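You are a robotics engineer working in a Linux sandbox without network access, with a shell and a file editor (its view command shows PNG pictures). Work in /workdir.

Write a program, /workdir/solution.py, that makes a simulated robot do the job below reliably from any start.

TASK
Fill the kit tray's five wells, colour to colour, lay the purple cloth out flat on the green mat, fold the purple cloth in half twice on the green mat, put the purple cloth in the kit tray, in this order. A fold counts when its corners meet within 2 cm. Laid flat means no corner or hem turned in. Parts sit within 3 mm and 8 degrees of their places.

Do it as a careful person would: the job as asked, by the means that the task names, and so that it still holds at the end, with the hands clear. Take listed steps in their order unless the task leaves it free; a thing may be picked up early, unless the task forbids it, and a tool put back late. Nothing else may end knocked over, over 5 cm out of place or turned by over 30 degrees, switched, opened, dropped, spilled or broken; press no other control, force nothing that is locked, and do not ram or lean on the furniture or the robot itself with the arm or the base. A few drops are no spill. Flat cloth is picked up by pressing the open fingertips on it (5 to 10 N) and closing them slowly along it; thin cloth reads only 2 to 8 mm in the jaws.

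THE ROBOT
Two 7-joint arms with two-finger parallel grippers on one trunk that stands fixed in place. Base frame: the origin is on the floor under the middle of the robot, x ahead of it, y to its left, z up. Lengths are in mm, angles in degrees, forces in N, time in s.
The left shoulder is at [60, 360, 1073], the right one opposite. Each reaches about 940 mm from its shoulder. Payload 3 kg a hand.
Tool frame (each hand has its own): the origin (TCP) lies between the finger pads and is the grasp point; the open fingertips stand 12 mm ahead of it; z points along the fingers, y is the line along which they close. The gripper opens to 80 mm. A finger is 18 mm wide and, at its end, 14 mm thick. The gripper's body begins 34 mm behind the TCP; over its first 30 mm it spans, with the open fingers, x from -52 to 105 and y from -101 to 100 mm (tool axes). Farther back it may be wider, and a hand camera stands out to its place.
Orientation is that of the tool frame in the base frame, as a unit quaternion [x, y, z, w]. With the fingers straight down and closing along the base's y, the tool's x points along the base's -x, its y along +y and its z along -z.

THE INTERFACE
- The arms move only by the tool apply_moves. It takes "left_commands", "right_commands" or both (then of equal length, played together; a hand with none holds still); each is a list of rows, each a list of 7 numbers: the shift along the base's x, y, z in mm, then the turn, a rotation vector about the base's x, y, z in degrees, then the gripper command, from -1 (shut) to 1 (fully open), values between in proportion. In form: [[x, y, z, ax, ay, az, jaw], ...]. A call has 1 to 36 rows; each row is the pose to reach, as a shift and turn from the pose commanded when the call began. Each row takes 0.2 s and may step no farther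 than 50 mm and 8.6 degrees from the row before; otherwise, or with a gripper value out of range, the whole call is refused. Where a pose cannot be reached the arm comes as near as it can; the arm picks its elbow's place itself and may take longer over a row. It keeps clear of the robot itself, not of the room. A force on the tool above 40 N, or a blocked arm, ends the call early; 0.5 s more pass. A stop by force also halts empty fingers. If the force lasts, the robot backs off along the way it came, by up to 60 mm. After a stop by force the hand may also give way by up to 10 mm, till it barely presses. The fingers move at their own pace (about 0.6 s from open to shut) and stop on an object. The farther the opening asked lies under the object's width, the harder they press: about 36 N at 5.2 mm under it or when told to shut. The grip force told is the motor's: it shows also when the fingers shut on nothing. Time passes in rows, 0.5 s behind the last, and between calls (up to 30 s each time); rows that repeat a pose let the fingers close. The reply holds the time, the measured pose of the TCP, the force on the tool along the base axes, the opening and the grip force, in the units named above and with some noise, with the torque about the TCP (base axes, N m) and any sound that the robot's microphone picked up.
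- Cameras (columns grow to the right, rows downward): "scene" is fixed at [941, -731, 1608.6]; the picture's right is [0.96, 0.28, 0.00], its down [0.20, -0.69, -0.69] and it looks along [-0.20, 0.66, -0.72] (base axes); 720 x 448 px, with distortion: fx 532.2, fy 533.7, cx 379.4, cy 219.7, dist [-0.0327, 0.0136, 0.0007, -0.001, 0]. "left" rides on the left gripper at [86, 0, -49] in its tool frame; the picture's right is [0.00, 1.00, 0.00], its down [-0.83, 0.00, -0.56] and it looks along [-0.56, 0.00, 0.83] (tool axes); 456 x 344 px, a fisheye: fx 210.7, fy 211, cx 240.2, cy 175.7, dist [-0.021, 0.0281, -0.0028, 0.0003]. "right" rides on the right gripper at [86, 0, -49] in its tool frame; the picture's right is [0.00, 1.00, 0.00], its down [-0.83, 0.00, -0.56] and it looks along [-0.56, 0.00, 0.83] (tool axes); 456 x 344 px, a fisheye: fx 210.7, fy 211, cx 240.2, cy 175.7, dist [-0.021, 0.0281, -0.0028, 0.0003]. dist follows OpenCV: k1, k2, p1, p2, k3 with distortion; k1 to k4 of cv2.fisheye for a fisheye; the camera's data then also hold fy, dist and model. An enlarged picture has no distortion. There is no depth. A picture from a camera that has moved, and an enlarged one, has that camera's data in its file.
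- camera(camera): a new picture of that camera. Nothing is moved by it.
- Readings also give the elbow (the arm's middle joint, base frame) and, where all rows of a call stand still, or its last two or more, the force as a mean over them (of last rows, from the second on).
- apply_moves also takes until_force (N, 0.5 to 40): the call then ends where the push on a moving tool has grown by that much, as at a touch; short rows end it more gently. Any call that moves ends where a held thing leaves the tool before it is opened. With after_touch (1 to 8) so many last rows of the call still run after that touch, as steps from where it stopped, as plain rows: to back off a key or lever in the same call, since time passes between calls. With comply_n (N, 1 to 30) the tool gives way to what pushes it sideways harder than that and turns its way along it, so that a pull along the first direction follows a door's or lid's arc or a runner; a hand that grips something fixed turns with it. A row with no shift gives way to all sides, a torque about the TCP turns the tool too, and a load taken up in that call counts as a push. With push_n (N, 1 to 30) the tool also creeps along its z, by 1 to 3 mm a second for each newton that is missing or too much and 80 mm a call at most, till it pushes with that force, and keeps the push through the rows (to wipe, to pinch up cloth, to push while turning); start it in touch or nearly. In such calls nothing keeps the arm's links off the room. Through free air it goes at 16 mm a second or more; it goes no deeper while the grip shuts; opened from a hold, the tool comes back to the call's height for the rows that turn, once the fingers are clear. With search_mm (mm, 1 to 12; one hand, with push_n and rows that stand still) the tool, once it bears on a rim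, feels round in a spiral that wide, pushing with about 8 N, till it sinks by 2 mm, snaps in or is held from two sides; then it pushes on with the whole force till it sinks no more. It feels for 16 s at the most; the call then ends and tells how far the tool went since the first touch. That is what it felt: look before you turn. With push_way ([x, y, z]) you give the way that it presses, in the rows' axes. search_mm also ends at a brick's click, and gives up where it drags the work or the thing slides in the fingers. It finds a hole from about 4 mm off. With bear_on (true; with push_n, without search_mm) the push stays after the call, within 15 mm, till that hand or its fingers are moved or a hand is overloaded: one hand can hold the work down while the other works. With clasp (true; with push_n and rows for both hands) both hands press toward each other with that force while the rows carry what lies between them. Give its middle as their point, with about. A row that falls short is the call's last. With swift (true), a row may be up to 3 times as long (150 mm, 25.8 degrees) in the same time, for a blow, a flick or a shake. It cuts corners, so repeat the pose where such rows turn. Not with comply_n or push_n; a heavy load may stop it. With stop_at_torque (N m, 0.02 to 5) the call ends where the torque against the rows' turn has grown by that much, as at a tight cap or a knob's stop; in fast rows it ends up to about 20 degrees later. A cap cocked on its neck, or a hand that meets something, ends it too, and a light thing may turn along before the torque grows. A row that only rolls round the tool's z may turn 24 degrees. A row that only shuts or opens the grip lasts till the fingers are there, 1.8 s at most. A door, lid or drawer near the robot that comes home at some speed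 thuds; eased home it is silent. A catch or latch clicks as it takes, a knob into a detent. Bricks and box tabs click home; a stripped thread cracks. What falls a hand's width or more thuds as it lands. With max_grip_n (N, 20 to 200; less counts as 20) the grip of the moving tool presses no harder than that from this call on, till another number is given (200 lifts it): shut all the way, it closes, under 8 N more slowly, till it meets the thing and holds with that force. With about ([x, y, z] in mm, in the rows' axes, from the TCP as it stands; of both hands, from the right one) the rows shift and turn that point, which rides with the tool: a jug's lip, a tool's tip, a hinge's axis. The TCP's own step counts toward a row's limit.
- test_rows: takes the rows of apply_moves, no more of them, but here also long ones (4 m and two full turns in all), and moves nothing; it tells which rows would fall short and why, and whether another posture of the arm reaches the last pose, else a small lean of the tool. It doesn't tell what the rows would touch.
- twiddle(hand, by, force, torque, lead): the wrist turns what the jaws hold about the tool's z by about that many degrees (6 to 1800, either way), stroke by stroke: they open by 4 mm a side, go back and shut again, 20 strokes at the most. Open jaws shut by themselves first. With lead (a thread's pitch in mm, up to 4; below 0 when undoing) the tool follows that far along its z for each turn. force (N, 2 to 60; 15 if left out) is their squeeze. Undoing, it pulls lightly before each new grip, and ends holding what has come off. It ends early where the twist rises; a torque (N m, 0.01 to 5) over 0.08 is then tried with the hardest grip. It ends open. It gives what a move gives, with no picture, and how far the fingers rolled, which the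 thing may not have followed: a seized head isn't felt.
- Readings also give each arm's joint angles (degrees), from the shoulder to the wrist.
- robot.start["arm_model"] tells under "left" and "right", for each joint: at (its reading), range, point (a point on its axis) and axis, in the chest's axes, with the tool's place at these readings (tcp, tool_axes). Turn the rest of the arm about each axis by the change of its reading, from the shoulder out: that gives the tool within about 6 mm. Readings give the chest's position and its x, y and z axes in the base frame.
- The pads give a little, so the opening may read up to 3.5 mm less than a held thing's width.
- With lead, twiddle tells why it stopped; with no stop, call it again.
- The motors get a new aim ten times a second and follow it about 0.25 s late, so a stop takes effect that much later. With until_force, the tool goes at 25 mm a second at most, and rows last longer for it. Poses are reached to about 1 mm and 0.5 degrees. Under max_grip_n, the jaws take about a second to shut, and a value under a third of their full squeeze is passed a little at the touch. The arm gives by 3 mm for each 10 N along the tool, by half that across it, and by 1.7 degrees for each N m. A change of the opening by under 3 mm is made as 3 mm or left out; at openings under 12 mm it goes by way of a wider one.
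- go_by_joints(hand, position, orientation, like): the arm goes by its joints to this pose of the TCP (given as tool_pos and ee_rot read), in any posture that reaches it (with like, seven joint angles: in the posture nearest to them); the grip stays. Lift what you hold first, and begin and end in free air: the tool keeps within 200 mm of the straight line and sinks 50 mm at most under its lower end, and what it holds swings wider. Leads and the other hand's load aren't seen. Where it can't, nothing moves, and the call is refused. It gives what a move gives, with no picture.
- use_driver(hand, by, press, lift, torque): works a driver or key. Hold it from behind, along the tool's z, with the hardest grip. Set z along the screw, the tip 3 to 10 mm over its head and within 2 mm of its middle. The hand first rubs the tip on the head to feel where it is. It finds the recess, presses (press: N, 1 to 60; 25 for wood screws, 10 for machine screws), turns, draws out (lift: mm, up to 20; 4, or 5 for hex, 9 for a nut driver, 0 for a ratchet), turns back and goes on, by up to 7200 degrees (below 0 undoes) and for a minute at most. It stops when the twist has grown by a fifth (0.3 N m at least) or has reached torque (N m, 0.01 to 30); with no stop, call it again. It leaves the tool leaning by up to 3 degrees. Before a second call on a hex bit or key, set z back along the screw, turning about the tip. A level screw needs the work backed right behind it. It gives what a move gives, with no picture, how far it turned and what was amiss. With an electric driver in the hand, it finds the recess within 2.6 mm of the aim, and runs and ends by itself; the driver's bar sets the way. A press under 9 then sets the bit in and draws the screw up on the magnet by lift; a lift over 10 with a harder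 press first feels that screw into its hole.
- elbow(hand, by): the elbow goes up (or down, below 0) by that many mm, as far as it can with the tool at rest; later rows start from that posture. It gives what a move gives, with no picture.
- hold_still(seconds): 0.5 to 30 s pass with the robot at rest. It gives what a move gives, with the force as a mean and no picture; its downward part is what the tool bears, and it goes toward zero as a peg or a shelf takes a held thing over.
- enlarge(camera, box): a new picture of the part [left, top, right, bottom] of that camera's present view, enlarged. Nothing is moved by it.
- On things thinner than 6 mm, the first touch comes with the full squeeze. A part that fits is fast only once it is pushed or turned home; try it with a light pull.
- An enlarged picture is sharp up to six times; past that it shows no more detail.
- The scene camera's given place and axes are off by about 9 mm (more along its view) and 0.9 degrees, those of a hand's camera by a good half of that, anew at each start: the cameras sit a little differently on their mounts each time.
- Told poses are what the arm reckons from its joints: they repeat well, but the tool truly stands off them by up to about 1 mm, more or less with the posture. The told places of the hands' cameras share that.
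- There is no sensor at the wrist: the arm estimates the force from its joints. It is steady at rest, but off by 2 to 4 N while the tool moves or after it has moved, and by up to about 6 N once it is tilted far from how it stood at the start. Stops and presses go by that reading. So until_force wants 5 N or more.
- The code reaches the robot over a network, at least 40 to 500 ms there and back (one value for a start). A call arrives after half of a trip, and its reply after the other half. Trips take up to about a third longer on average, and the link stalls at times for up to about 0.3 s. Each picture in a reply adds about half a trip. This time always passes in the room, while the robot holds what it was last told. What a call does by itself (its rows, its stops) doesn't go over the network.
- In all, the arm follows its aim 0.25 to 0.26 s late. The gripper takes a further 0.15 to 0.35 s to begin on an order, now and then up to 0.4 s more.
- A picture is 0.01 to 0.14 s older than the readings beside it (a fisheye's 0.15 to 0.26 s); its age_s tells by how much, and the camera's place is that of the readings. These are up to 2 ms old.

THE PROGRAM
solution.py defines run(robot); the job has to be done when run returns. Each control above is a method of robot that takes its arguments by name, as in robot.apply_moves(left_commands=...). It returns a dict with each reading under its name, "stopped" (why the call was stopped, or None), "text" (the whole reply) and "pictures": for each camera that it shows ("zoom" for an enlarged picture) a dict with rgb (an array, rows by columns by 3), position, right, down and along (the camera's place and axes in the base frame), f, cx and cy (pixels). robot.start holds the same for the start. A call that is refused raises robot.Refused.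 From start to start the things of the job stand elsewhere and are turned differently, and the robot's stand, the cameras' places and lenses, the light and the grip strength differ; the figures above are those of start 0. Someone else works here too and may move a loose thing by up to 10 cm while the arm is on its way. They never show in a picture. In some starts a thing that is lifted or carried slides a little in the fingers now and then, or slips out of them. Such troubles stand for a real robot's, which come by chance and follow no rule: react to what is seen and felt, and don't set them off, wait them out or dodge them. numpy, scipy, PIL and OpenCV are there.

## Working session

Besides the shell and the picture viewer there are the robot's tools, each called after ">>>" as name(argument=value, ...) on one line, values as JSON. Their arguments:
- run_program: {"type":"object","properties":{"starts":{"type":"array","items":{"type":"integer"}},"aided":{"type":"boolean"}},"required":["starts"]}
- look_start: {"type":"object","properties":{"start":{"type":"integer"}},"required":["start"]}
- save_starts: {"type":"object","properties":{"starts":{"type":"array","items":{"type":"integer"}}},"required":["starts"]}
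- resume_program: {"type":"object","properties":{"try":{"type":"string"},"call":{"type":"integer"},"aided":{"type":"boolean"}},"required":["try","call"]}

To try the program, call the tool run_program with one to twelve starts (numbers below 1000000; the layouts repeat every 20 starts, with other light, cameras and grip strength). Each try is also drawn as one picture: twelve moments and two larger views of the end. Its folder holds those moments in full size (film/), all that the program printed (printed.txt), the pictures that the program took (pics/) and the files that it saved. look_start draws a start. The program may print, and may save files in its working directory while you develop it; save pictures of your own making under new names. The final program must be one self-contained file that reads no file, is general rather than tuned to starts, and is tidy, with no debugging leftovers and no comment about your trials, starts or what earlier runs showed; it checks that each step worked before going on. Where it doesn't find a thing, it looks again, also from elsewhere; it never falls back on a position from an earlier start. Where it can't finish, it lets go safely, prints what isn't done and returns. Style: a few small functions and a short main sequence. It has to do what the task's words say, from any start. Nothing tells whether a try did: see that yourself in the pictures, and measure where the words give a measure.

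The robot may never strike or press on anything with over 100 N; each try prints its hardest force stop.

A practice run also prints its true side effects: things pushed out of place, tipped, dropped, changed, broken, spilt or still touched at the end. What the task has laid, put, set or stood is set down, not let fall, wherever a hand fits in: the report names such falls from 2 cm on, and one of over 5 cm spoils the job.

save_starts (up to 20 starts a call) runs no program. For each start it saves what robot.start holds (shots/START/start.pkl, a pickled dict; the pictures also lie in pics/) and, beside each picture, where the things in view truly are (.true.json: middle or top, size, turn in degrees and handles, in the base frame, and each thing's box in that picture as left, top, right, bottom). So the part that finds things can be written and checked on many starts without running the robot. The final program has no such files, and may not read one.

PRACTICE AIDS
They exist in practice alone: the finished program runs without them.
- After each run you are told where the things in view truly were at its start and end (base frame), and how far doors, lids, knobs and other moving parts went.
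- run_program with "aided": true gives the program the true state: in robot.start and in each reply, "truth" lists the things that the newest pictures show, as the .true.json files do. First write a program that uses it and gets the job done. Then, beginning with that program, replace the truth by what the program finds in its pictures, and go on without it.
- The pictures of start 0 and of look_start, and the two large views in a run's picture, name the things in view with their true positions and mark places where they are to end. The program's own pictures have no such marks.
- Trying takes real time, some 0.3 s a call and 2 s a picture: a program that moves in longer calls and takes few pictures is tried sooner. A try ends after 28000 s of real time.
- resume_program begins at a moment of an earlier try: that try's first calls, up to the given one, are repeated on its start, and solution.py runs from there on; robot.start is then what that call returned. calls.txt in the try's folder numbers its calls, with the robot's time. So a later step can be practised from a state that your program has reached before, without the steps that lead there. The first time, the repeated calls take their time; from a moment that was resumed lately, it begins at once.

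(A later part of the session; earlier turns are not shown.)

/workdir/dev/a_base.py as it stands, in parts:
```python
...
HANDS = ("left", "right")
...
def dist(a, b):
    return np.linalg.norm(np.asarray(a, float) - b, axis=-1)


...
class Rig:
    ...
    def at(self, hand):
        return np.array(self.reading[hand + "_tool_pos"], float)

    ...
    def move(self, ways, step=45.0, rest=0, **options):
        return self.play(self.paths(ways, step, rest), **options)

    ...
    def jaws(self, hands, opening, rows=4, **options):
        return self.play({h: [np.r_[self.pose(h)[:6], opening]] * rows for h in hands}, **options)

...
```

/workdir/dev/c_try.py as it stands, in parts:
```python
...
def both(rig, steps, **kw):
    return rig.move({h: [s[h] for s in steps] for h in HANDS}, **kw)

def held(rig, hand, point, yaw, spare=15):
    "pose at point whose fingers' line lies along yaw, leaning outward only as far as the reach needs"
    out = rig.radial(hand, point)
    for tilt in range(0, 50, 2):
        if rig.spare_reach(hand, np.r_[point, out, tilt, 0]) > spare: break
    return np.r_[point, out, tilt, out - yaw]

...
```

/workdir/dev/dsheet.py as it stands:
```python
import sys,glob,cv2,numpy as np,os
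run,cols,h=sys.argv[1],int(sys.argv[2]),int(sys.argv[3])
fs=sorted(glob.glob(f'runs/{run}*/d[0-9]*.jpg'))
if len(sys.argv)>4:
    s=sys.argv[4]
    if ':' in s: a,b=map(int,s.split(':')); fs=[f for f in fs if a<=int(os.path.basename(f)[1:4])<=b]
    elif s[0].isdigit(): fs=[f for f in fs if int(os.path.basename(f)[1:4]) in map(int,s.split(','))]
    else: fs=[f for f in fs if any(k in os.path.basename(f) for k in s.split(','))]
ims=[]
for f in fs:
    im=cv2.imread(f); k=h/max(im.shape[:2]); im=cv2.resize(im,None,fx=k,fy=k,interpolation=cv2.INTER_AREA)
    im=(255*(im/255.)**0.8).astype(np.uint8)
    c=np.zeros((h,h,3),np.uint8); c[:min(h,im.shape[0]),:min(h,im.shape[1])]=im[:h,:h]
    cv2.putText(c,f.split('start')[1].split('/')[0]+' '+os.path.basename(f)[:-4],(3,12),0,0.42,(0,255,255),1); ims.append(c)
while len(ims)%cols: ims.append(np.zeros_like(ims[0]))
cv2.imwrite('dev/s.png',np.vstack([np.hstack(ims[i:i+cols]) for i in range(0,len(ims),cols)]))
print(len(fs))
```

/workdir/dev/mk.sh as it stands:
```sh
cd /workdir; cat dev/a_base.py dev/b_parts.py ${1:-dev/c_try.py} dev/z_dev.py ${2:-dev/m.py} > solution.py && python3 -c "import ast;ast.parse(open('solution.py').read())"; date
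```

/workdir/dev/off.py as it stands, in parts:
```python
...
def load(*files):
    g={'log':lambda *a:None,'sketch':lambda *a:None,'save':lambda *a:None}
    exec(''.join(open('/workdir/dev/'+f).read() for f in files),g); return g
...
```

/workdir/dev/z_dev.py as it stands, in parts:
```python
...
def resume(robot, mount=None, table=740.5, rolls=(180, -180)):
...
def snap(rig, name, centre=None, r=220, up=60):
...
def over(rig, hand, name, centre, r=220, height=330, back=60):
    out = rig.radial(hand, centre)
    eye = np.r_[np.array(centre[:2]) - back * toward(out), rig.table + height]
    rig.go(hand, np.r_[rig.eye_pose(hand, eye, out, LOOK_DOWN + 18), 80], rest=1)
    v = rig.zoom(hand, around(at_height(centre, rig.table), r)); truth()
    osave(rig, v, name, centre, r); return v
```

View /workdir/start0/pics/000_scene.png

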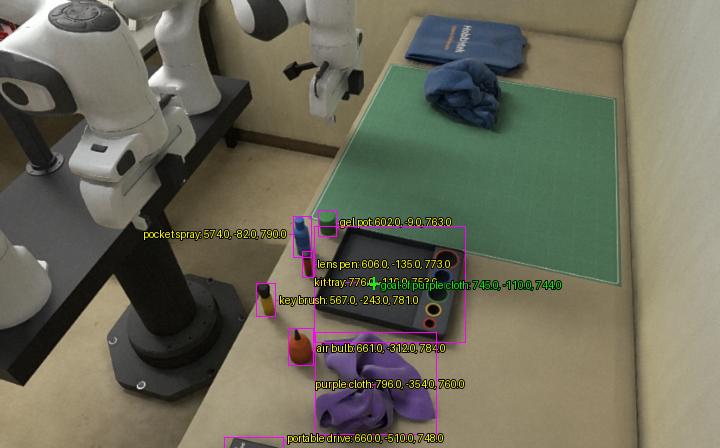

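```bash
cd /workdir && python3 -c "
import json
t=json.load(open('shots/0/pics/000_scene.true.json')) if __import__('os').path.exists('shots/0/pics/000_scene.true.json') else None
print(t if t is None else json.dumps(t)[:3500])
"; ls shots/0 shots/0/*; ls runs/030_start0 runs/026_start0 runs/021_start0; nproc; python3 -c "import mujoco" 
```

```text
{"time_s": 0.0, "things": [{"name": "air bulb", "centre": [661.0, -312.0, 784.0], "size": [42.0, 42.0, 88.0], "yaw": -93.0, "tilt": 0, "foot_top_z": [740.0, 828.0], "box": [288, 328, 313, 365]}, {"name": "pocket spray", "centre": [574.0, -82.0, 790.0], "size": [30.0, 30.0, 100.0], "yaw": -85.0, "tilt": 0, "foot_top_z": [740.0, 840.0], "box": [293, 216, 311, 257]}, {"name": "gel pot", "centre": [602.0, -9.0, 763.0], "size": [37.0, 37.0, 46.0], "yaw": -107.0, "tilt": 0, "foot_top_z": [740.0, 786.0], "box": [318, 210, 336, 236]}, {"name": "key brush", "centre": [567.0, -243.0, 781.0], "size": [24.0, 24.0, 83.0], "yaw": -90.0, "tilt": 0, "foot_top_z": [740.0, 823.0], "box": [256, 283, 275, 316]}, {"name": "lens pen", "centre": [606.0, -135.0, 773.0], "size": [16.0, 16.0, 66.0], "yaw": -105.0, "tilt": 0, "foot_top_z": [740.0, 806.0], "box": [302, 251, 313, 277]}, {"name": "purple cloth", "centre": [796.0, -354.0, 760.0], "corners": [[742.0, -428.0, 742.0], [921.0, -359.0, 741.0], [795.0, -243.0, 742.0], [690.0, -273.0, 741.0]], "top_z": 803.0, "own_corners": [[742.0, -428.0, 742.0], [810.0, -381.0, 741.0], [921.0, -359.0, 741.0], [690.0, -273.0, 741.0]], "lies_open": 0.31, "box": [315, 332, 436, 434]}, {"name": "green mat", "top": [885.0, 360.0, 740.0], "size": [700.0, 680.0], "yaw": -90.0}, {"name": "kit tray", "top": [745.0, -110.0, 744.0], "size": [204.0, 190.0], "yaw": -90.0}, {"name": "kit tray", "centre": [776.0, -110.0, 753.0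], "size": [210.0, 258.0, 26.0], "yaw": -90.0, "tilt": 0, "foot_top_z": [740.0, 766.0], "box": [314, 226, 465, 342]}, {"name": "portable drive", "centre": [660.0, -510.0, 748.0], "size": [54.0, 84.0, 17.0], "yaw": -86.0, "tilt": 0, "foot_top_z": [740.0, 757.0], "box": [224, 437, 283, 461]}]}
shots/0/start.pkl

shots/0:
pics
start.pkl

shots/0/pics:
000_left.json
000_left.png
000_left.true.json
000_right.json
000_right.png
000_right.true.json
000_scene.json
000_scene.png
000_scene.true.json
runs/021_start0:
calls.txt
d001_hang.jpg
d002_side.jpg
d003_side.jpg
d004_half.jpg
d005_laid.jpg
film
film.png
log.txt
pics
printed.txt
solution.py

runs/026_start0:
calls.txt
d001_pinched.jpg
d002_taut.jpg
d003_far.jpg
d004_half.jpg
d005_laid.jpg
d006_laid.jpg
film
film.png
log.txt
pics
printed.txt
solution.py

runs/030_start0:
calls.txt
d001_slow.jpg
d002_fling.jpg
d003_fling.jpg
film
film.png
log.txt
pics
printed.txt
solution.py
2
```

```bash
cd /workdir && python3 -c "import mujoco; print(mujoco.__version__)"; pip list 2>/dev/null | head -80; which gcc g++ cc clang rustc go tcc; cat dev/chain.py | head -70; free -g
```

```text
3.10.0
import numpy as np, cv2, sys
def sim(rows, L=265, n=14, damp=1.0, mu=0.6, tau=0.07, T=None, dt=0.002):
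    rows=np.array(rows,float); T=T or 0.2*len(rows)+0.5
    s=L/n; p=np.array([rows[0]-[0,s*i] for i in range(n+1)]); v=np.zeros_like(p); h=rows[0].copy(); h1=h.copy(); out=[]
    for k in range(int(T/dt)):
        t=k*dt; aim=np.array([np.interp(t/0.2,np.arange(len(rows)),rows[:,j]) for j in (0,1)])
        h1+=(aim-h1)*dt/tau; h+=(h1-h)*dt/tau
        v[:,1]-=9810*dt; v*=1-damp*dt
        lap=p[:-2]-2*p[1:-1]+p[2:]; f=np.zeros_like(p); f[:-2]-=lap; f[1:-1]+=2*lap; f[2:]-=lap
        v+=f*dt*9810*22**3/s**4
        q=p+v*dt; pen=np.zeros(n+1)
        for it in range(25):
            q[0]=h
            for o in (0,1):
                a,b=q[o:-1:2],q[o+1::2]; d=b-a; l=np.linalg.norm(d,axis=1,keepdims=True); c=d*(l-s)/l/2; a+=c; b-=c
            u=np.where(q[:,0]>535,np.maximum(741-q[:,1],0),0)*(p[:,1]>730); q[:,1]+=u; pen+=u
        q[0]=h
        dx=q[:,0]-p[:,0]; q[:,0]-=np.sign(dx)*np.minimum(abs(dx),mu*pen)
        v=(q-p)/dt; p=q
        if k%50==0: out.append(p.copy())
    return out
def draw(trajs):
    ims=[]
    for rows in trajs:
        o=sim(rows); im=np.full((430,620,3),255,np.uint8); to=lambda p:np.int32(np.c_[p[:,0]-430,1150-p[:,1]])
        cv2.line(im,(105,409),(620,409),(0,0,0),1)
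        for i,p in enumerate(o):
            c=cv2.applyColorMap(np.uint8([[255*i/len(o)]]),cv2.COLORMAP_JET)[0,0].tolist(); cv2.polylines(im,[to(p)],False,c,1,cv2.LINE_AA); cv2.circle(im,tuple(to(p)[-1].tolist()),3,c,-1)
        land=next((p for p in o if p[-1,1]<742),o[-1]); print('lands',land[-1].round(),'hand',land[0].round(),'end',o[-1][-1].round())
        ims.append(im)
    cv2.imwrite('dev/s.png',np.hstack(ims))
if __name__=='__main__':
    draw([[(520,1060),(640,1060),(780,1070),(800,1030),(740,910),(650,820),(590,790)],
          [(620,1060),(560,1060),(560,1060),(690,1060),(800,1030),(770,900),(680,810),(590,790)],
          [(560,1040),(680,1040),(800,1040),(800,1000),(720,890),(640,810),(590,790)]])
               total        used        free      shared  buff/cache   available
Mem:               3           0           3           0           0           3
Swap:              0           0           0which: no gcc in (/usr/local/sbin:/usr/local/bin:/usr/sbin:/usr/bin:/sbin:/bin)
which: no g++ in (/usr/local/sbin:/usr/local/bin:/usr/sbin:/usr/bin:/sbin:/bin)
which: no cc in (/usr/local/sbin:/usr/local/bin:/usr/sbin:/usr/bin:/sbin:/bin)
which: no clang in (/usr/local/sbin:/usr/local/bin:/usr/sbin:/usr/bin:/sbin:/bin)
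which: no rustc in (/usr/local/sbin:/usr/local/bin:/usr/sbin:/usr/bin:/sbin:/bin)
which: no go in (/usr/local/sbin:/usr/local/bin:/usr/sbin:/usr/bin:/sbin:/bin)
which: no tcc in (/usr/local/sbin:/usr/local/bin:/usr/sbin:/usr/bin:/sbin:/bin)
```

```bash
cd /workdir && python3 dev/dsheet.py 026_start0 3 450 && cat runs/026_start0/log.txt | grep TRUTH
```

```text
6
TRUTH [[666, 344, 785], [579, 147, 757], [820, 100, 741], [858, 175, 741]] 812.0 0.55
TRUTH [[595, 292, 1085], [583, 72, 1092], [602, 65, 819], [651, 328, 875]] 1108.0 0.13
TRUTH [[797, 287, 1052], [790, 74, 1047], [851, 50, 802], [858, 323, 845]] 1078.0 0.17
TRUTH [[677, 285, 874], [669, 76, 879], [800, 119, 741], [804, 301, 741]] 900.0 0.39
TRUTH [[566, 285, 767], [555, 75, 779], [759, 104, 741], [814, 288, 741]] 797.0 0.62
TRUTH [[567, 319, 746], [545, 59, 744], [760, 104, 741], [814, 288, 741]] 769.0 0.71
```

View /workdir/dev/s.png

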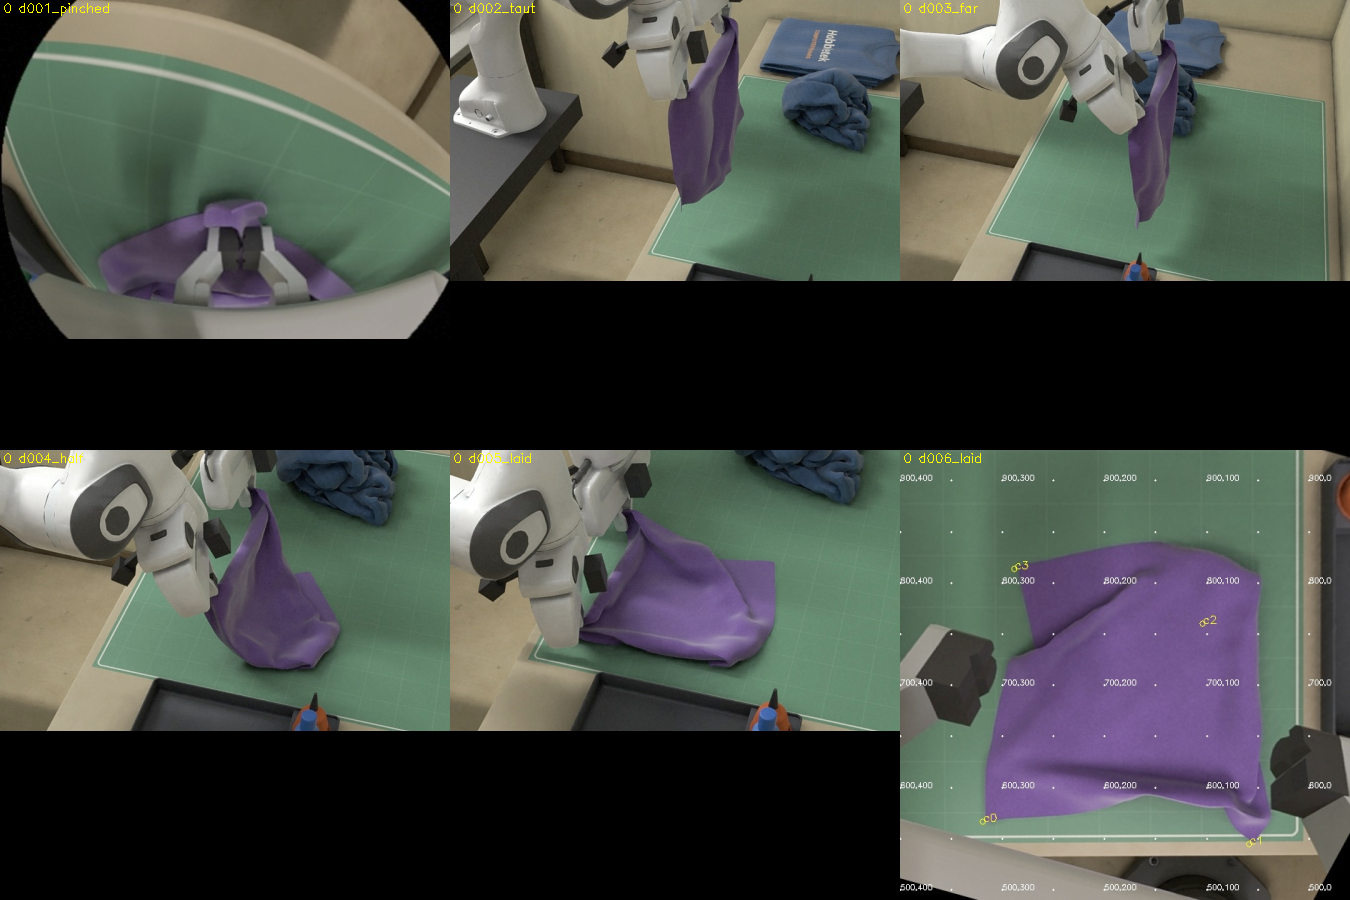

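```bash
mkdir -p /workdir/dev/mj && cd /workdir/dev/mj && cat > cl.py <<'EOF'
"""my own rough cloth model, for thinking only"""
import numpy as np, mujoco, cv2, time
from scipy.spatial.transform import Rotation
def attitude(h,t,r): return Rotation.from_euler("ZYZ",[h,180-t,r],degrees=True)
def build(n=15, young=3e4, thick=0.001, mass=0.02, mu=0.6, mucc=0.5, dt=0.001, it=30):
    hands=""
    for h in "lr":
        hands+=f'''<body name="{h}m" mocap="true" pos="0 0 2"/>
        <body name="{h}" pos="0 0 2" gravcomp="1"><freejoint/><inertial pos="0 0 0" mass="0.5" diaginertia=".003 .003 .003"/>
         <body gravcomp="1"><joint name="{h}a" type="slide" axis="0 1 0" damping="20" armature="0.2"/><geom type="box" size=".009 .007 .025" pos="0 .007 -.013" mass=".05" friction="1.2" priority="2" contype="2" conaffinity="1" solref=".004 1"/></body>
         <body gravcomp="1"><joint name="{h}b" type="slide" axis="0 -1 0" damping="20" armature="0.2"/><geom type="box" size=".009 .007 .025" pos="0 -.007 -.013" mass=".05" friction="1.2" priority="2" contype="2" conaffinity="1" solref=".004 1"/></body>
        </body>'''
    tiles="".join(f'<body><geom type="box" size=".05 .05 .02" pos="{.585+.1*i} {.0+.1*j} .72" friction="{mu}" priority="1" solref=".004 1"/></body>' for i in range(5) for j in range(5))
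    xml=f'''<mujoco><option timestep="{dt}" solver="CG" iterations="{it}" tolerance="1e-7" integrator="implicitfast" jacobian="sparse" density="1.2" viscosity="0"/>
    <size memory="200M"/><worldbody>{tiles}{hands}
    <flexcomp name="c" type="grid" count="{n} {n} 1" spacing="{.28/(n-1)} {.28/(n-1)} .02" pos=".72 .18 .7412" dim="2" radius=".001" mass="{mass}">
     <edge equality="true" solref=".004 1"/><elasticity young="{young}" poisson="0" thickness="{thick}" elastic2d="bend" damping="0.002"/>
     <contact selfcollide="auto" internal="false" friction="{mucc}" solref=".004 1"/></flexcomp></worldbody>
    <equality><weld body1="lm" body2="l" solref=".01 1"/><weld body1="rm" body2="r" solref=".01 1"/></equality>
    <actuator>{"".join(f'<position joint="{h}{f}" kp="1000" forcerange="-10 10"/>' for h in "lr" for f in "ab")}</actuator></mujoco>'''
    return mujoco.MjModel.from_xml_string(xml)
if __name__=="__main__":
    m=build(); d=mujoco.MjData(m); d.mocap_pos[0,1]=1; d.qpos[1]=1
    t=time.time()
    for k in range(300): mujoco.mj_step(m,d)
    print(time.time()-t, d.ncon, d.nefc, d.flexvert_xpos[:,2].min(), d.flexvert_xpos[:,2].max(), d.solver_niter[:2])
EOF
python3 cl.py; for p in numba torch jax warp taichi cffi; do python3 -c "import $p; print('$p')" 2>/dev/null; done
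```

```text
0.5801360607147217 625 3128 0.7409946226134467 0.7410001615591073 [0 0]
```

```bash
cd /workdir/dev/mj && cat >> cl.py <<'EOF'

class Sim:
    def __init__(s, **kw):
        s.m=build(**kw); s.d=mujoco.MjData(s.m); s.n=kw.get("n",15); s.ims=[]
        s.p={"l":np.array([500,400,1100,0,0,0,80.]),"r":np.array([500,-100,1100,0,0,0,80.])}
        s.tri=np.array(s.m.flex_elem).reshape(-1,3)
        for i,h in enumerate("lr"):
            s.set(h,s.p[h]); a=s.m.jnt_qposadr[s.m.body(h).jntadr[0]]; s.d.qpos[a:a+3]=s.d.mocap_pos[i]; s.d.qpos[a+3:a+7]=s.d.mocap_quat[i]; s.d.qpos[a+7:a+9]=.04
        mujoco.mj_forward(s.m,s.d)
    def set(s,h,p):
        i="lr".index(h); s.d.mocap_pos[i]=p[:3]/1000; s.d.mocap_quat[i]=np.roll(attitude(*p[3:6]).as_quat(),1); s.d.ctrl[2*i:2*i+2]=p[6]/2000 if p[6]>1 else -0.002
    def go(s,T,l=None,r=None,ease=True):
        a={h:s.p[h].copy() for h in "lr"}; b={h:a[h] if v is None else np.r_[v,a[h][len(v):]] for h,v in zip("lr",(l,r))}
        N=int(T/s.m.opt.timestep/2)
        for k in range(1,N+1):
            u=k/N; u=u*u*(3-2*u) if ease else u
            for h in "lr": s.set(h,a[h]+(b[h]-a[h])*u)
            mujoco.mj_step(s.m,s.d,2)
        s.p=b
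    def V(s): return s.d.flexvert_xpos*1000
    def C(s): n=s.n; return s.V()[[n-1,0,n*(n-1),n*n-1]]
    def state(s): return (s.d.qpos.copy(),s.d.qvel.copy(),{h:p.copy() for h,p in s.p.items()})
    def load(s,st): s.d.qpos[:],s.d.qvel[:]=st[0],st[1]; s.p={h:p.copy() for h,p in st[2].items()}; [s.set(h,s.p[h]) for h in "lr"]; mujoco.mj_forward(s.m,s.d)
    def shot(s,name,az=200,el=35,size=330,span=440):
        V=s.V(); c=V.mean(0); a,e=np.radians([az,el]); f=np.array([np.cos(a)*np.cos(e),np.sin(a)*np.cos(e),np.sin(e)]); r=np.array([-np.sin(a),np.cos(a),0]); u=np.cross(f,r)
        to=lambda P:np.int32(np.stack([(P-c)@r,-(P-c)@u],-1)*size/span*16+size*8)
        im=np.full((size,size,3),240,np.uint8)
        for x in range(535,1036,50): cv2.line(im,*map(tuple,to(np.array([[x,-50,740],[x,450,740]])).tolist()),(170,200,170),1,16,4)
        for y in range(-50,451,50): cv2.line(im,*map(tuple,to(np.array([[535,y,740],[1035,y,740]])).tolist()),(170,200,170),1,16,4)
        T=V[s.tri]; N=np.cross(T[:,1]-T[:,0],T[:,2]-T[:,0]); N/=np.linalg.norm(N,axis=1,keepdims=True); L=f+0.5*r+0.5*u; L/=np.linalg.norm(L)
        for i in np.argsort(T.mean(1)@f):
            col=np.array((220,90,170) if N[i]@f>0 else (60,160,240))*(0.45+0.55*abs(N[i]@L)); cv2.fillConvexPoly(im,to(T[i]),col.tolist(),16,4); cv2.polylines(im,[to(T[i])],True,(col*.8).tolist(),1,16,4)
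        for h in "lr":
            p=s.p[h]; R=attitude(*p[3:6])
            for sg in(-1,1): cv2.line(im,*map(tuple,to(p[:3]+R.apply([[0,sg*(p[6]/2+4),12],[0,sg*(p[6]/2+4),-30]])).tolist()),(0,0,0),2,16,4)
        for i,q in enumerate(s.C()): cv2.putText(im,str(i),tuple((to(q)//16).tolist()),0,.45,(0,0,255),1)
        cv2.putText(im,name,(3,12),0,.42,(0,0,0),1); s.ims.append(im); print(name,s.C().round().astype(int).tolist(),int(V[:,2].max()),"w",[round(s.width(h),1) for h in "lr"])
    def width(s,h): return 1000*(s.d.joint(h+"a").qpos[0]+s.d.joint(h+"b").qpos[0])
    def sheet(s,cols=4):
        ims=s.ims+[0*s.ims[0]]*(-len(s.ims)%cols); cv2.imwrite("/workdir/dev/s.png",np.vstack([np.hstack(ims[i:i+cols]) for i in range(0,len(ims),cols)]))
EOF
sed -i '/^if __name__/,/print(time.time()-t, d.ncon/d' cl.py
cat > e1.py <<'EOF'
from cl import *
import sys
t=time.time()
s=Sim(young=float(sys.argv[1]),dt=0.001)
c=s.C(); k=28/2**.5
A,B=c[0][:2]+[k,-k],c[1][:2]+[k,k]
s.go(.4,[*A,790,-45,0,0,36],[*B,790,45,0,0,36]); s.go(.3,[*A,752.5],[*B,752.5]); s.go(.8,[*A,752.5,-45,0,0,0],[*B,752.5,45,0,0,0]); s.go(.1)
s.shot("pinch")
s.go(1.5,[*A,1060,-90],[*B,1060,90]); s.go(.8); s.shot("hang",el=10); s.shot("hang",az=-90,el=10); s.shot("hang",el=89,az=180)
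s.go(1,[820,A[1],1030],[820,B[1],1030]); s.go(.6)
s.go(1,[720,A[1],930],[720,B[1],930],ease=False); s.shot("half")
s.go(1.3,[590,A[1],765],[590,B[1],765],ease=False); s.shot("laid")
s.go(.5,[590,A[1],756,-90,0,0,40],[590,B[1],756,90,0,0,40]); s.go(.5,[590,A[1],850],[590,B[1],850]); s.shot("free",el=89,az=180)
s.sheet(); print(time.time()-t)
EOF
python3 e1.py 1e6
```

```text
pinch [[580, 320, 744], [580, 40, 746], [860, 40, 741], [860, 320, 741]] 746 w [np.float64(-4.0), np.float64(-4.0)]
hang [[517, 325, 678], [526, 47, 677], [744, 39, 741], [753, 319, 741]] 747 w [np.float64(-4.0), np.float64(-4.0)]
hang [[517, 325, 678], [526, 47, 677], [744, 39, 741], [753, 319, 741]] 747 w [np.float64(-4.0), np.float64(-4.0)]
hang [[517, 325, 678], [526, 47, 677], [744, 39, 741], [753, 319, 741]] 747 w [np.float64(-4.0), np.float64(-4.0)]
half [[523, 324, 675], [500, 48, 681], [743, 39, 741], [751, 319, 741]] 746 w [np.float64(-4.0), np.float64(-4.0)]
laid [[523, 324, 674], [502, 48, 679], [742, 39, 741], [750, 319, 741]] 746 w [np.float64(-4.0), np.float64(-4.0)]
free [[524, 322, 671], [502, 48, 678], [741, 39, 741], [749, 319, 741]] 746 w [np.float64(40.0), np.float64(40.0)]
18.429941654205322
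```

View /workdir/dev/s.png

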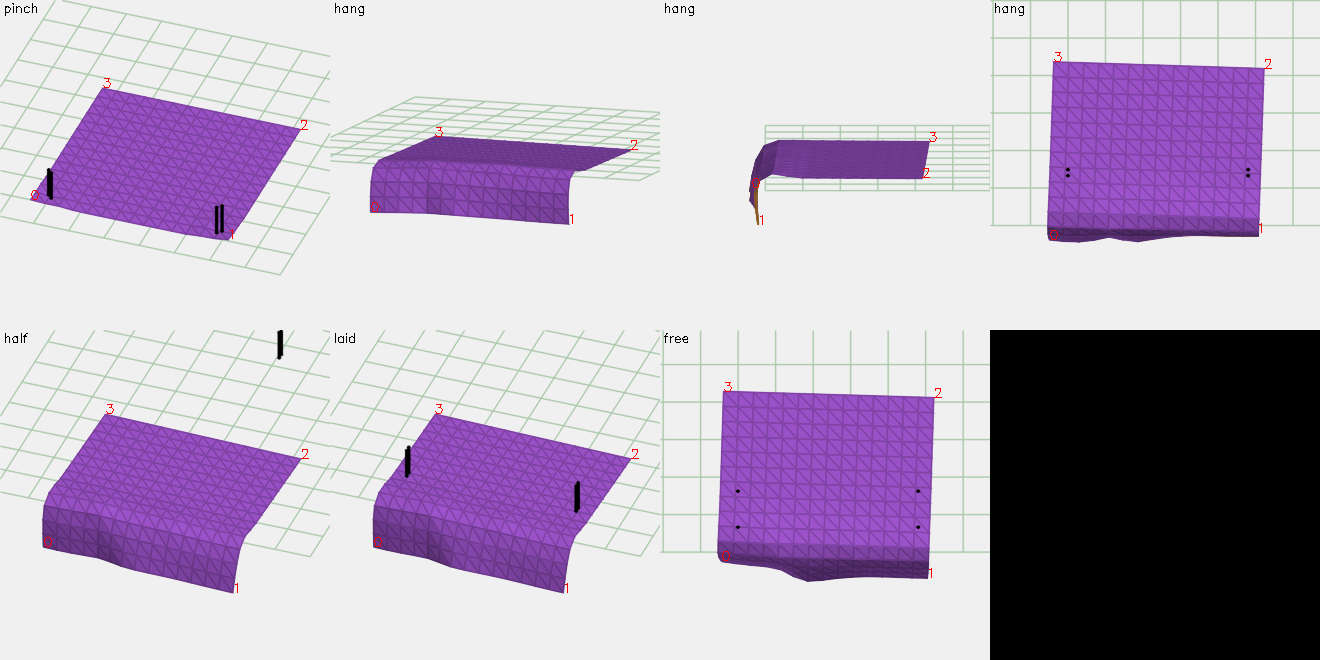

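```bash
cd /workdir/dev/mj && cat > cl.py <<'EOF'
"""my own rough cloth model, for thinking only; grips are pinned vertices"""
import numpy as np, mujoco, cv2, time
from scipy.spatial.transform import Rotation
def attitude(h,t,r): return Rotation.from_euler("ZYZ",[h,180-t,r],degrees=True)
def build(n=15, young=1e6, thick=0.001, mass=0.02, mu=0.6, mucc=0.5, dt=0.002, it=20, air=1.0):
    tiles="".join(f'<body><geom type="box" size=".05 .05 .02" pos="{.585+.1*i} {.0+.1*j} .72" friction="{mu}" priority="1" solref=".004 1"/></body>' for i in range(5) for j in range(5))
    xml=f'''<mujoco><option timestep="{dt}" solver="CG" iterations="{it}" tolerance="1e-7" integrator="Euler" jacobian="sparse"/>
    <size memory="200M"/><worldbody>{tiles}
    <flexcomp name="c" type="grid" count="{n} {n} 1" spacing="{.28/(n-1)} {.28/(n-1)} .02" pos=".72 .18 .7412" dim="2" radius=".001" mass="{mass}">
     <edge equality="true" solref=".004 1"/><elasticity young="{young}" poisson="0" thickness="{thick}" elastic2d="bend" damping="0.001"/>
     <contact selfcollide="auto" internal="false" friction="{mucc}" solref=".004 1"/></flexcomp></worldbody></mujoco>'''
    m=mujoco.MjModel.from_xml_string(xml); m.dof_damping[:]=air*mass/n/n; return m
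class Sim:
    def __init__(s, **kw):
        s.m=build(**kw); s.d=mujoco.MjData(s.m); s.n=kw.get("n",15); s.ims=[]
        s.p={"l":np.array([500,400,1100,0,0,0,80.]),"r":np.array([500,-100,1100,0,0,0,80.])}
        s.tri=np.array(s.m.flex_elem).reshape(-1,3); mujoco.mj_forward(s.m,s.d); s.V0=s.V().copy(); s.pin={"l":None,"r":None}
    def arm(s):
        s.m.dof_armature[:]=0
        for v in s.pin.values():
            if v: s.m.dof_armature.reshape(-1,3)[v[0]]=1.0
    def local(s,h): return attitude(*s.p[h][3:6]).inv().apply(s.V()-s.p[h][:3])
    def clamp(s,h,w=16):
        L=s.local(h); k=np.where((abs(L[:,0])<w)&(L[:,2]>-25)&(L[:,2]<14)&(abs(L[:,1])<8))[0]; s.pin[h]=(k,L[k],L[k]); s.arm()
    def hold(s,h,k): L=s.local(h); k=np.array(k); s.pin[h]=(k,L[k],L[k]); s.arm()
    def pinch(s,hs):
        for h in hs:
            L=s.local(h); k=np.array([np.argmin(np.linalg.norm(L-[0,sg*(s.p[h][6]/2+2),11],axis=1)) for sg in(-1,1)])
            B=L[k].copy(); B[:,1]=[-1.5,1.5]; s.pin[h]=(k,L[k],B); s.d.qvel.reshape(-1,3)[np.linalg.norm(L[:,:2],axis=1)<s.p[h][6]/2-4,2]=0.4
        s.arm(); s.go(.5)
        for h in hs: s.p[h][6]=0; s.clamp(h)
    def drop(s,hs):
        for h in hs: s.pin[h]=None; s.p[h][6]=30
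        s.arm()
    def go(s,T,l=None,r=None,ease=True):
        a={h:s.p[h].copy() for h in "lr"}; b={h:a[h] if v is None else np.r_[v,a[h][len(v):]] for h,v in zip("lr",(l,r))}
        dt=s.m.opt.timestep*4; N=max(1,int(T/dt)); vel=s.d.qvel.reshape(-1,3)
        for k in range(1,N+1):
            u=k/N; u=u*u*(3-2*u) if ease else u
            for h in "lr":
                if s.pin[h]:
                    p=a[h]+(b[h]-a[h])*u; i,A,B=s.pin[h]
                    vel[i]=(p[:3]+attitude(*p[3:6]).apply(A+(B-A)*u)-s.V()[i])/1000/dt+[0,0,0]
            mujoco.mj_step(s.m,s.d,4)
        s.p=b; s.pin={h:v and (v[0],v[2],v[2]) for h,v in s.pin.items()}
    def V(s): return s.V0+s.d.qpos.reshape(-1,3)*1000 if hasattr(s,"V0") else s.d.flexvert_xpos*1000
    def ci(s): n=s.n; return [n-1,0,n*(n-1),n*n-1]
    def C(s): return s.V()[s.ci()]
    def state(s): return (s.d.qpos.copy(),s.d.qvel.copy(),{h:p.copy() for h,p in s.p.items()},dict(s.pin))
    def load(s,st): s.d.qpos[:],s.d.qvel[:]=st[0],st[1]; s.p={h:p.copy() for h,p in st[2].items()}; s.pin=dict(st[3]); s.arm(); mujoco.mj_forward(s.m,s.d)
    def shot(s,name,az=200,el=35,size=300,span=420):
        V=s.V(); c=V.mean(0); a,e=np.radians([az,el]); f=np.array([np.cos(a)*np.cos(e),np.sin(a)*np.cos(e),np.sin(e)]); r=np.array([-np.sin(a),np.cos(a),0]); u=np.cross(f,r)
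        to=lambda P:np.int32(np.stack([(P-c)@r,-(P-c)@u],-1)*size/span*16+size*8)
        im=np.full((size,size,3),240,np.uint8)
        for x in range(535,1036,50): cv2.line(im,*map(tuple,to(np.array([[x,-50,740],[x,450,740]])).tolist()),(170,200,170),1,16,4)
        for y in range(-50,451,50): cv2.line(im,*map(tuple,to(np.array([[535,y,740],[1035,y,740]])).tolist()),(170,200,170),1,16,4)
        T=V[s.tri]; N=np.cross(T[:,1]-T[:,0],T[:,2]-T[:,0]); N/=np.linalg.norm(N,axis=1,keepdims=True); L=f+0.5*r+0.5*u; L/=np.linalg.norm(L)
        for i in np.argsort(T.mean(1)@f):
            col=np.array((220,90,170) if N[i]@f>0 else (60,160,240))*(0.45+0.55*abs(N[i]@L)); cv2.fillConvexPoly(im,to(T[i]),col.tolist(),16,4); cv2.polylines(im,[to(T[i])],True,(col*.8).tolist(),1,16,4)
        for h in "lr":
            p=s.p[h]; R=attitude(*p[3:6])
            for sg in(-1,1): cv2.line(im,*map(tuple,to(p[:3]+R.apply([[0,sg*(p[6]/2+4),12],[0,sg*(p[6]/2+4),-30]])).tolist()),(0,0,0),2,16,4)
        for i,q in enumerate(s.C()): cv2.putText(im,str(i),tuple((to(q)//16).tolist()),0,.45,(0,0,255),1)
        cv2.putText(im,name,(3,12),0,.42,(0,0,0),1); s.ims.append(im); print(name,s.C().round().astype(int).tolist(),int(V[:,2].max()))
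    def top(s,name): s.shot(name,180,89)
    def sheet(s,cols=4):
        ims=s.ims+[0*s.ims[0]]*(-len(s.ims)%cols); cv2.imwrite("/workdir/dev/s.png",np.vstack([np.hstack(ims[i:i+cols]) for i in range(0,len(ims),cols)]))
EOF
cat > e1.py <<'EOF'
from cl import *
import sys
t=time.time()
s=Sim(young=float(sys.argv[1]))
c=s.C(); k=14
A,B=c[0][:2]+[k,-k],c[1][:2]+[k,k]
s.go(.05,[*A,752.5,-45,0,0,30],[*B,752.5,45,0,0,30]); s.pinch("lr"); print(s.pin)
s.shot("pinch")
s.go(1.5,[*A,1060,-90],[*B,1060,90]); s.go(.8); s.shot("hang",el=10); s.shot("hang",az=-90,el=10); s.top("hang")
s.go(1,[820,A[1],1030],[820,B[1],1030]); s.go(.6)
s.go(1,[720,A[1],930],[720,B[1],930],ease=False); s.shot("half")
s.go(1.3,[590,A[1],765],[590,B[1],765],ease=False); s.shot("laid")
s.drop("lr"); s.go(.5); s.top("free")
s.sheet(); print(time.time()-t)
EOF
python3 e1.py 1e6
```

```text
{'l': (array([28]), array([[-8.55051645, -0.04271307, 11.5658735 ]]), array([[-8.55051645, -0.04271307, 11.5658735 ]])), 'r': (array([16]), array([[-8.59642051, -0.01392587, 11.50067712]]), array([[-8.59642051, -0.01392587, 11.50067712]]))}
pinch [[580, 320, 741], [580, 40, 741], [860, 40, 741], [860, 320, 741]] 741
hang [[590, 305, 1006], [593, 55, 1007], [666, 39, 741], [670, 319, 741]] 1007
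hang [[590, 305, 1006], [593, 55, 1007], [666, 39, 741], [670, 319, 741]] 1007
hang [[590, 305, 1006], [593, 55, 1007], [666, 39, 741], [670, 319, 741]] 1007
half [[711, 306, 904], [717, 50, 906], [747, 38, 741], [737, 317, 741]] 905
laid [[609, 319, 741], [610, 41, 743], [731, 40, 741], [731, 320, 741]] 746
free [[611, 320, 741], [611, 40, 741], [731, 40, 741], [731, 320, 741]] 744
4.672533988952637
```

View /workdir/dev/s.png

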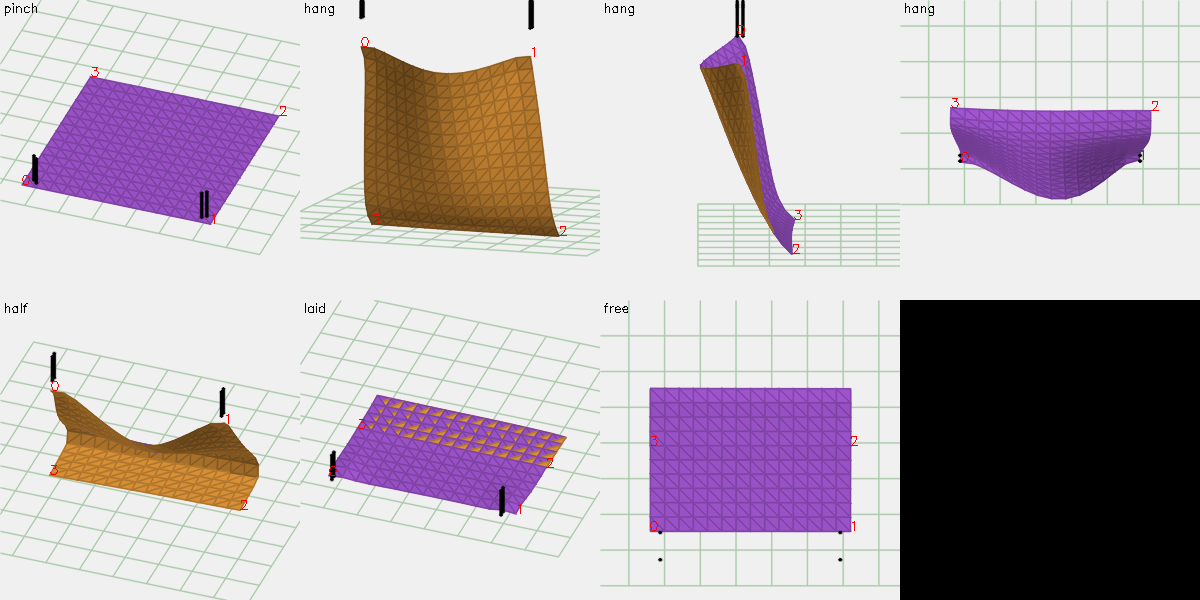

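```bash
cd /workdir/dev/mj && python3 - <<'EOF'
import re
s=open('cl.py').read()
s=s.replace("""            if v: s.m.dof_armature.reshape(-1,3)[v[0]]=1.0
""","""            if v: s.m.dof_armature.reshape(-1,3)[v[0]]=1.0
        s.m.dof_M0[:]=s.m.body_mass[-1]+s.m.dof_armature
""")
open('cl.py','w').write(s)
EOF
cat > e2.py <<'EOF'
from cl import *
for y in (1e6,4e6,1.5e7):
  for dt in (0.002,):
    s=Sim(young=y,dt=dt); print(np.abs(s.m.flex_bending).max(), s.m.flex_selfcollide)
    s.go(.05,[580,320,741,0,0,0,0],[580,40,741,0,0,0,0]); s.hold("l",[14]); s.hold("r",[0])
    s.go(1,[720,320,860],[720,40,860]); s.go(1,[860,320,745],[860,40,745]); s.drop("lr"); s.go(.6); s.shot(f"{y}",az=-90,el=12); s.shot("")
s.sheet(6)
EOF
time python3 e2.py
```

```text
0.6250000000000042 [4]
1000000.0 [[868, 319, 743], [871, 39, 743], [882, 46, 741], [866, 326, 741]] 757
 [[868, 319, 743], [871, 39, 743], [882, 46, 741], [866, 326, 741]] 757
2.500000000000017 [4]
4000000.0 [[891, 270, 741], [798, 6, 742], [874, 45, 741], [865, 325, 741]] 779
 [[891, 270, 741], [798, 6, 742], [874, 45, 741], [865, 325, 741]] 779
9.375000000000064 [4]
15000000.0 [[3699, -6282, -4997], [3451, -6545, -4744], [3319, -6457, -4577], [3588, -6491, -4632]] -4563
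 [[3699, -6282, -4997], [3451, -6545, -4744], [3319, -6457, -4577], [3588, -6491, -4632]] -4563
real	0m19.822s
user	0m19.911s
sys	0m0.060s
```

View /workdir/dev/s.png

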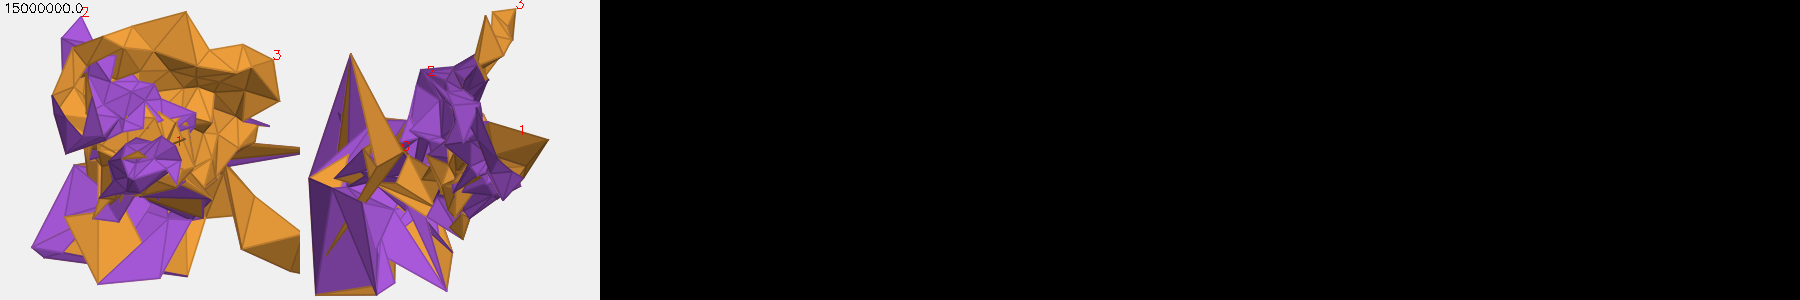

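```bash
cd /workdir/dev/mj && cat >> cl.py <<'EOF'
    def flat(s):
        T=s.V()[s.tri]; N=np.cross(T[:,1]-T[:,0],T[:,2]-T[:,0])[:,2]/2; return round(abs(N.sum())/280**2,2)
EOF
cat > e3.py <<'EOF'
from cl import *
import sys
t=time.time()
s=Sim(young=2e6,dt=0.0015); st0=s.state()
for ins,op,dh in ((28,36,0),(40,46,0)):
    s.load(st0)
    c=s.C(); k=ins/2**.5
    A,B=c[0][:2]+[k,-k],c[1][:2]+[k,k]
    s.go(.05,[*A,752.5,-45,0,0,op],[*B,752.5,45,0,0,op]); s.pinch("lr"); print([divmod(s.pin[h][0],15) for h in "lr"])
    s.shot("pinch")
    s.go(1.5,[*A,1060,-90],[*B,1060,90]); s.go(.8); s.shot("hang",el=10); s.top("hang")
    s.go(1,[820,A[1],1060],[820,B[1],1060]); s.go(1)
    s.go(.4,[820,A[1],1025],[820,B[1],1025])
    s.go(1,[720,A[1],930],[720,B[1],930],ease=False); s.shot("half")
    s.go(1.3,[590,A[1],765],[590,B[1],765],ease=False); 
    s.drop("lr"); s.go(.5); s.top(f"free {s.flat()}")
s.sheet(5); print(time.time()-t)
EOF
python3 e3.py
```

```text
[(array([0, 1, 2, 2]), array([12, 13, 13, 14])), (array([0, 1, 1, 1, 2, 2]), array([2, 0, 1, 2, 0, 1]))]
pinch [[587, 318, 741], [573, 41, 761], [844, 42, 741], [843, 323, 741]] 772
hang [[601, 312, 1043], [592, 28, 1067], [624, 25, 851], [637, 303, 830]] 1078
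hang [[601, 312, 1043], [592, 28, 1067], [624, 25, 851], [637, 303, 830]] 1078
half [[726, 310, 915], [712, 28, 937], [758, 26, 742], [769, 304, 741]] 950
free 0.98 [[501, 321, 756], [482, 49, 711], [753, 27, 741], [775, 306, 741]] 756
[(array([1, 1, 2, 2]), array([12, 13, 12, 13])), (array([1, 1, 2, 2]), array([1, 2, 1, 2]))]
pinch [[586, 310, 760], [576, 48, 753], [854, 41, 741], [853, 322, 741]] 760
hang [[582, 305, 1067], [590, 42, 1067], [655, 39, 841], [652, 315, 837]] 1071
hang [[582, 305, 1067], [590, 42, 1067], [655, 39, 841], [652, 315, 837]] 1071
half [[695, 306, 937], [701, 42, 936], [781, 37, 741], [764, 316, 741]] 941
free 0.71 [[548, 320, 741], [552, 40, 741], [751, 43, 741], [749, 323, 741]] 744
8.1818106174469
```

View /workdir/dev/s.png

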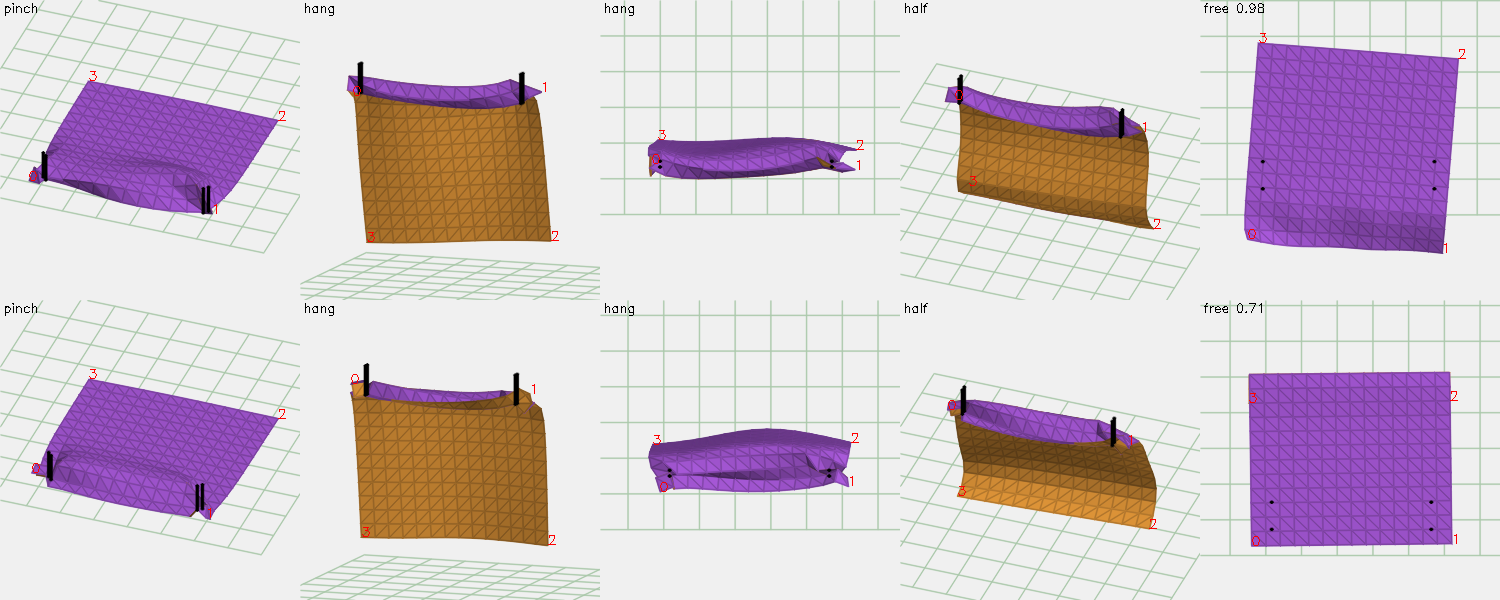

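```bash
cd /workdir && cat > dev/m.py <<'EOF'
SIDE = {"left": 1, "right": -1}
def run(robot):
    rig = resume(robot, {"right": [-0.85, 3.86, -9.58, -0.41, -0.13, -0.04]}, rolls=(90, -60))
    rig.opening = {"left": 0, "right": 0}
    half = dist(rig.at("left"), rig.at("right")) / 2 - 2
    Y = 172
    def P(x, z): return {h: np.r_[held(rig, h, [x, Y + SIDE[h] * half, z], -SIDE[h] * 80, 25), 0] for h in HANDS}
    both(rig, [P(490, 1030), P(480, 800)], step=35, rest=2)
    snap(rig, "front", [560, 180], 170, 60)
    both(rig, [P(560, 790), P(660, 790)], step=25)
    snap(rig, "half", [620, 180], 170, 60)
    both(rig, [P(740, 790), P(820, 785)], step=25)
    snap(rig, "far", [690, 180], 170, 60)
    both(rig, [P(812, 758)], step=15)
    rig.jaws(HANDS, 40)
    rig.move({h: [rig.at(h) + [0, 0, 60], rig.at(h) + [-150, SIDE[h] * 100, 250]] for h in HANDS})
    snap(rig, "laid", [690, 180], 170, 60)
    over(rig, "left", "laid", [700, 180], 200)
EOF
sh dev/mk.sh
```

```text
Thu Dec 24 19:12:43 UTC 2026
```

>>> resume_program(try="028_start0", call=187, aided=true)

```text
start 0: the program ran to its end; ended at 352 s after 15 calls; force stops 1, the hardest at 40 N; side effects: none; picture: runs/031_start0/film.png
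truly, at the start (base frame, mm): air bulb middle [661.0, -312.0, 784.0], turned -93.0 degrees; pocket spray middle [574.0, -82.0, 790.0], turned -85.0 degrees; gel pot middle [602.0, -9.0, 763.0], turned -107.0 degrees; key brush middle [567.0, -243.0, 781.0], turned -90.0 degrees; lens pen middle [606.0, -135.0, 773.0], turned -105.0 degrees; purple cloth middle [796.0, -354.0, 760.0], its own corners [[742.0, -428.0, 742.0], [810.0, -381.0, 741.0], [921.0, -359.0, 741.0], [690.0, -273.0, 741.0]], 31% lying open; green mat top [885.0, 360.0, 740.0], turned -90.0 degrees; kit tray top [745.0, -110.0, 744.0], turned -90.0 degrees; kit tray middle [776.0, -110.0, 753.0], turned -90.0 degrees; portable drive middle [660.0, -510.0, 748.0], turned -86.0 degrees
truly, at the end (base frame, mm): air bulb middle [871.0, -35.0, 788.0], turned -46.0 degrees; pocket spray middle [871.0, -82.0, 794.0], turned -65.0 degrees; gel pot middle [872.0, -123.0, 767.0], turned -28.0 degrees; key brush middle [871.0, -164.0, 785.0], turned -50.0 degrees; lens pen middle [871.0, -196.0, 777.0], turned -117.0 degrees; purple cloth middle [748.0, 150.0, 744.0], its own corners [[777.0, 302.0, 762.0], [823.0, 41.0, 750.0], [656.0, 22.0, 764.0], [580.0, 248.0, 741.0]], 72% lying open; green mat top [885.0, 360.0, 740.0], turned -90.0 degrees; kit tray top [745.0, -110.0, 744.0], turned -90.0 degrees; kit tray middle [776.0, -110.0, 753.0], turned -90.0 degrees; blue t-shirt middle [804.0, 554.0, 786.0], its own corners (two of the hem, then the upper outer ends) [[902.0, 510.0, 742.0], [870.0, 529.0, 741.0], [901.0, 593.0, 770.0], [900.0, 579.0, 744.0]], the middle of its top edge [745.0, 575.0, 819.0], 12% lying open
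```

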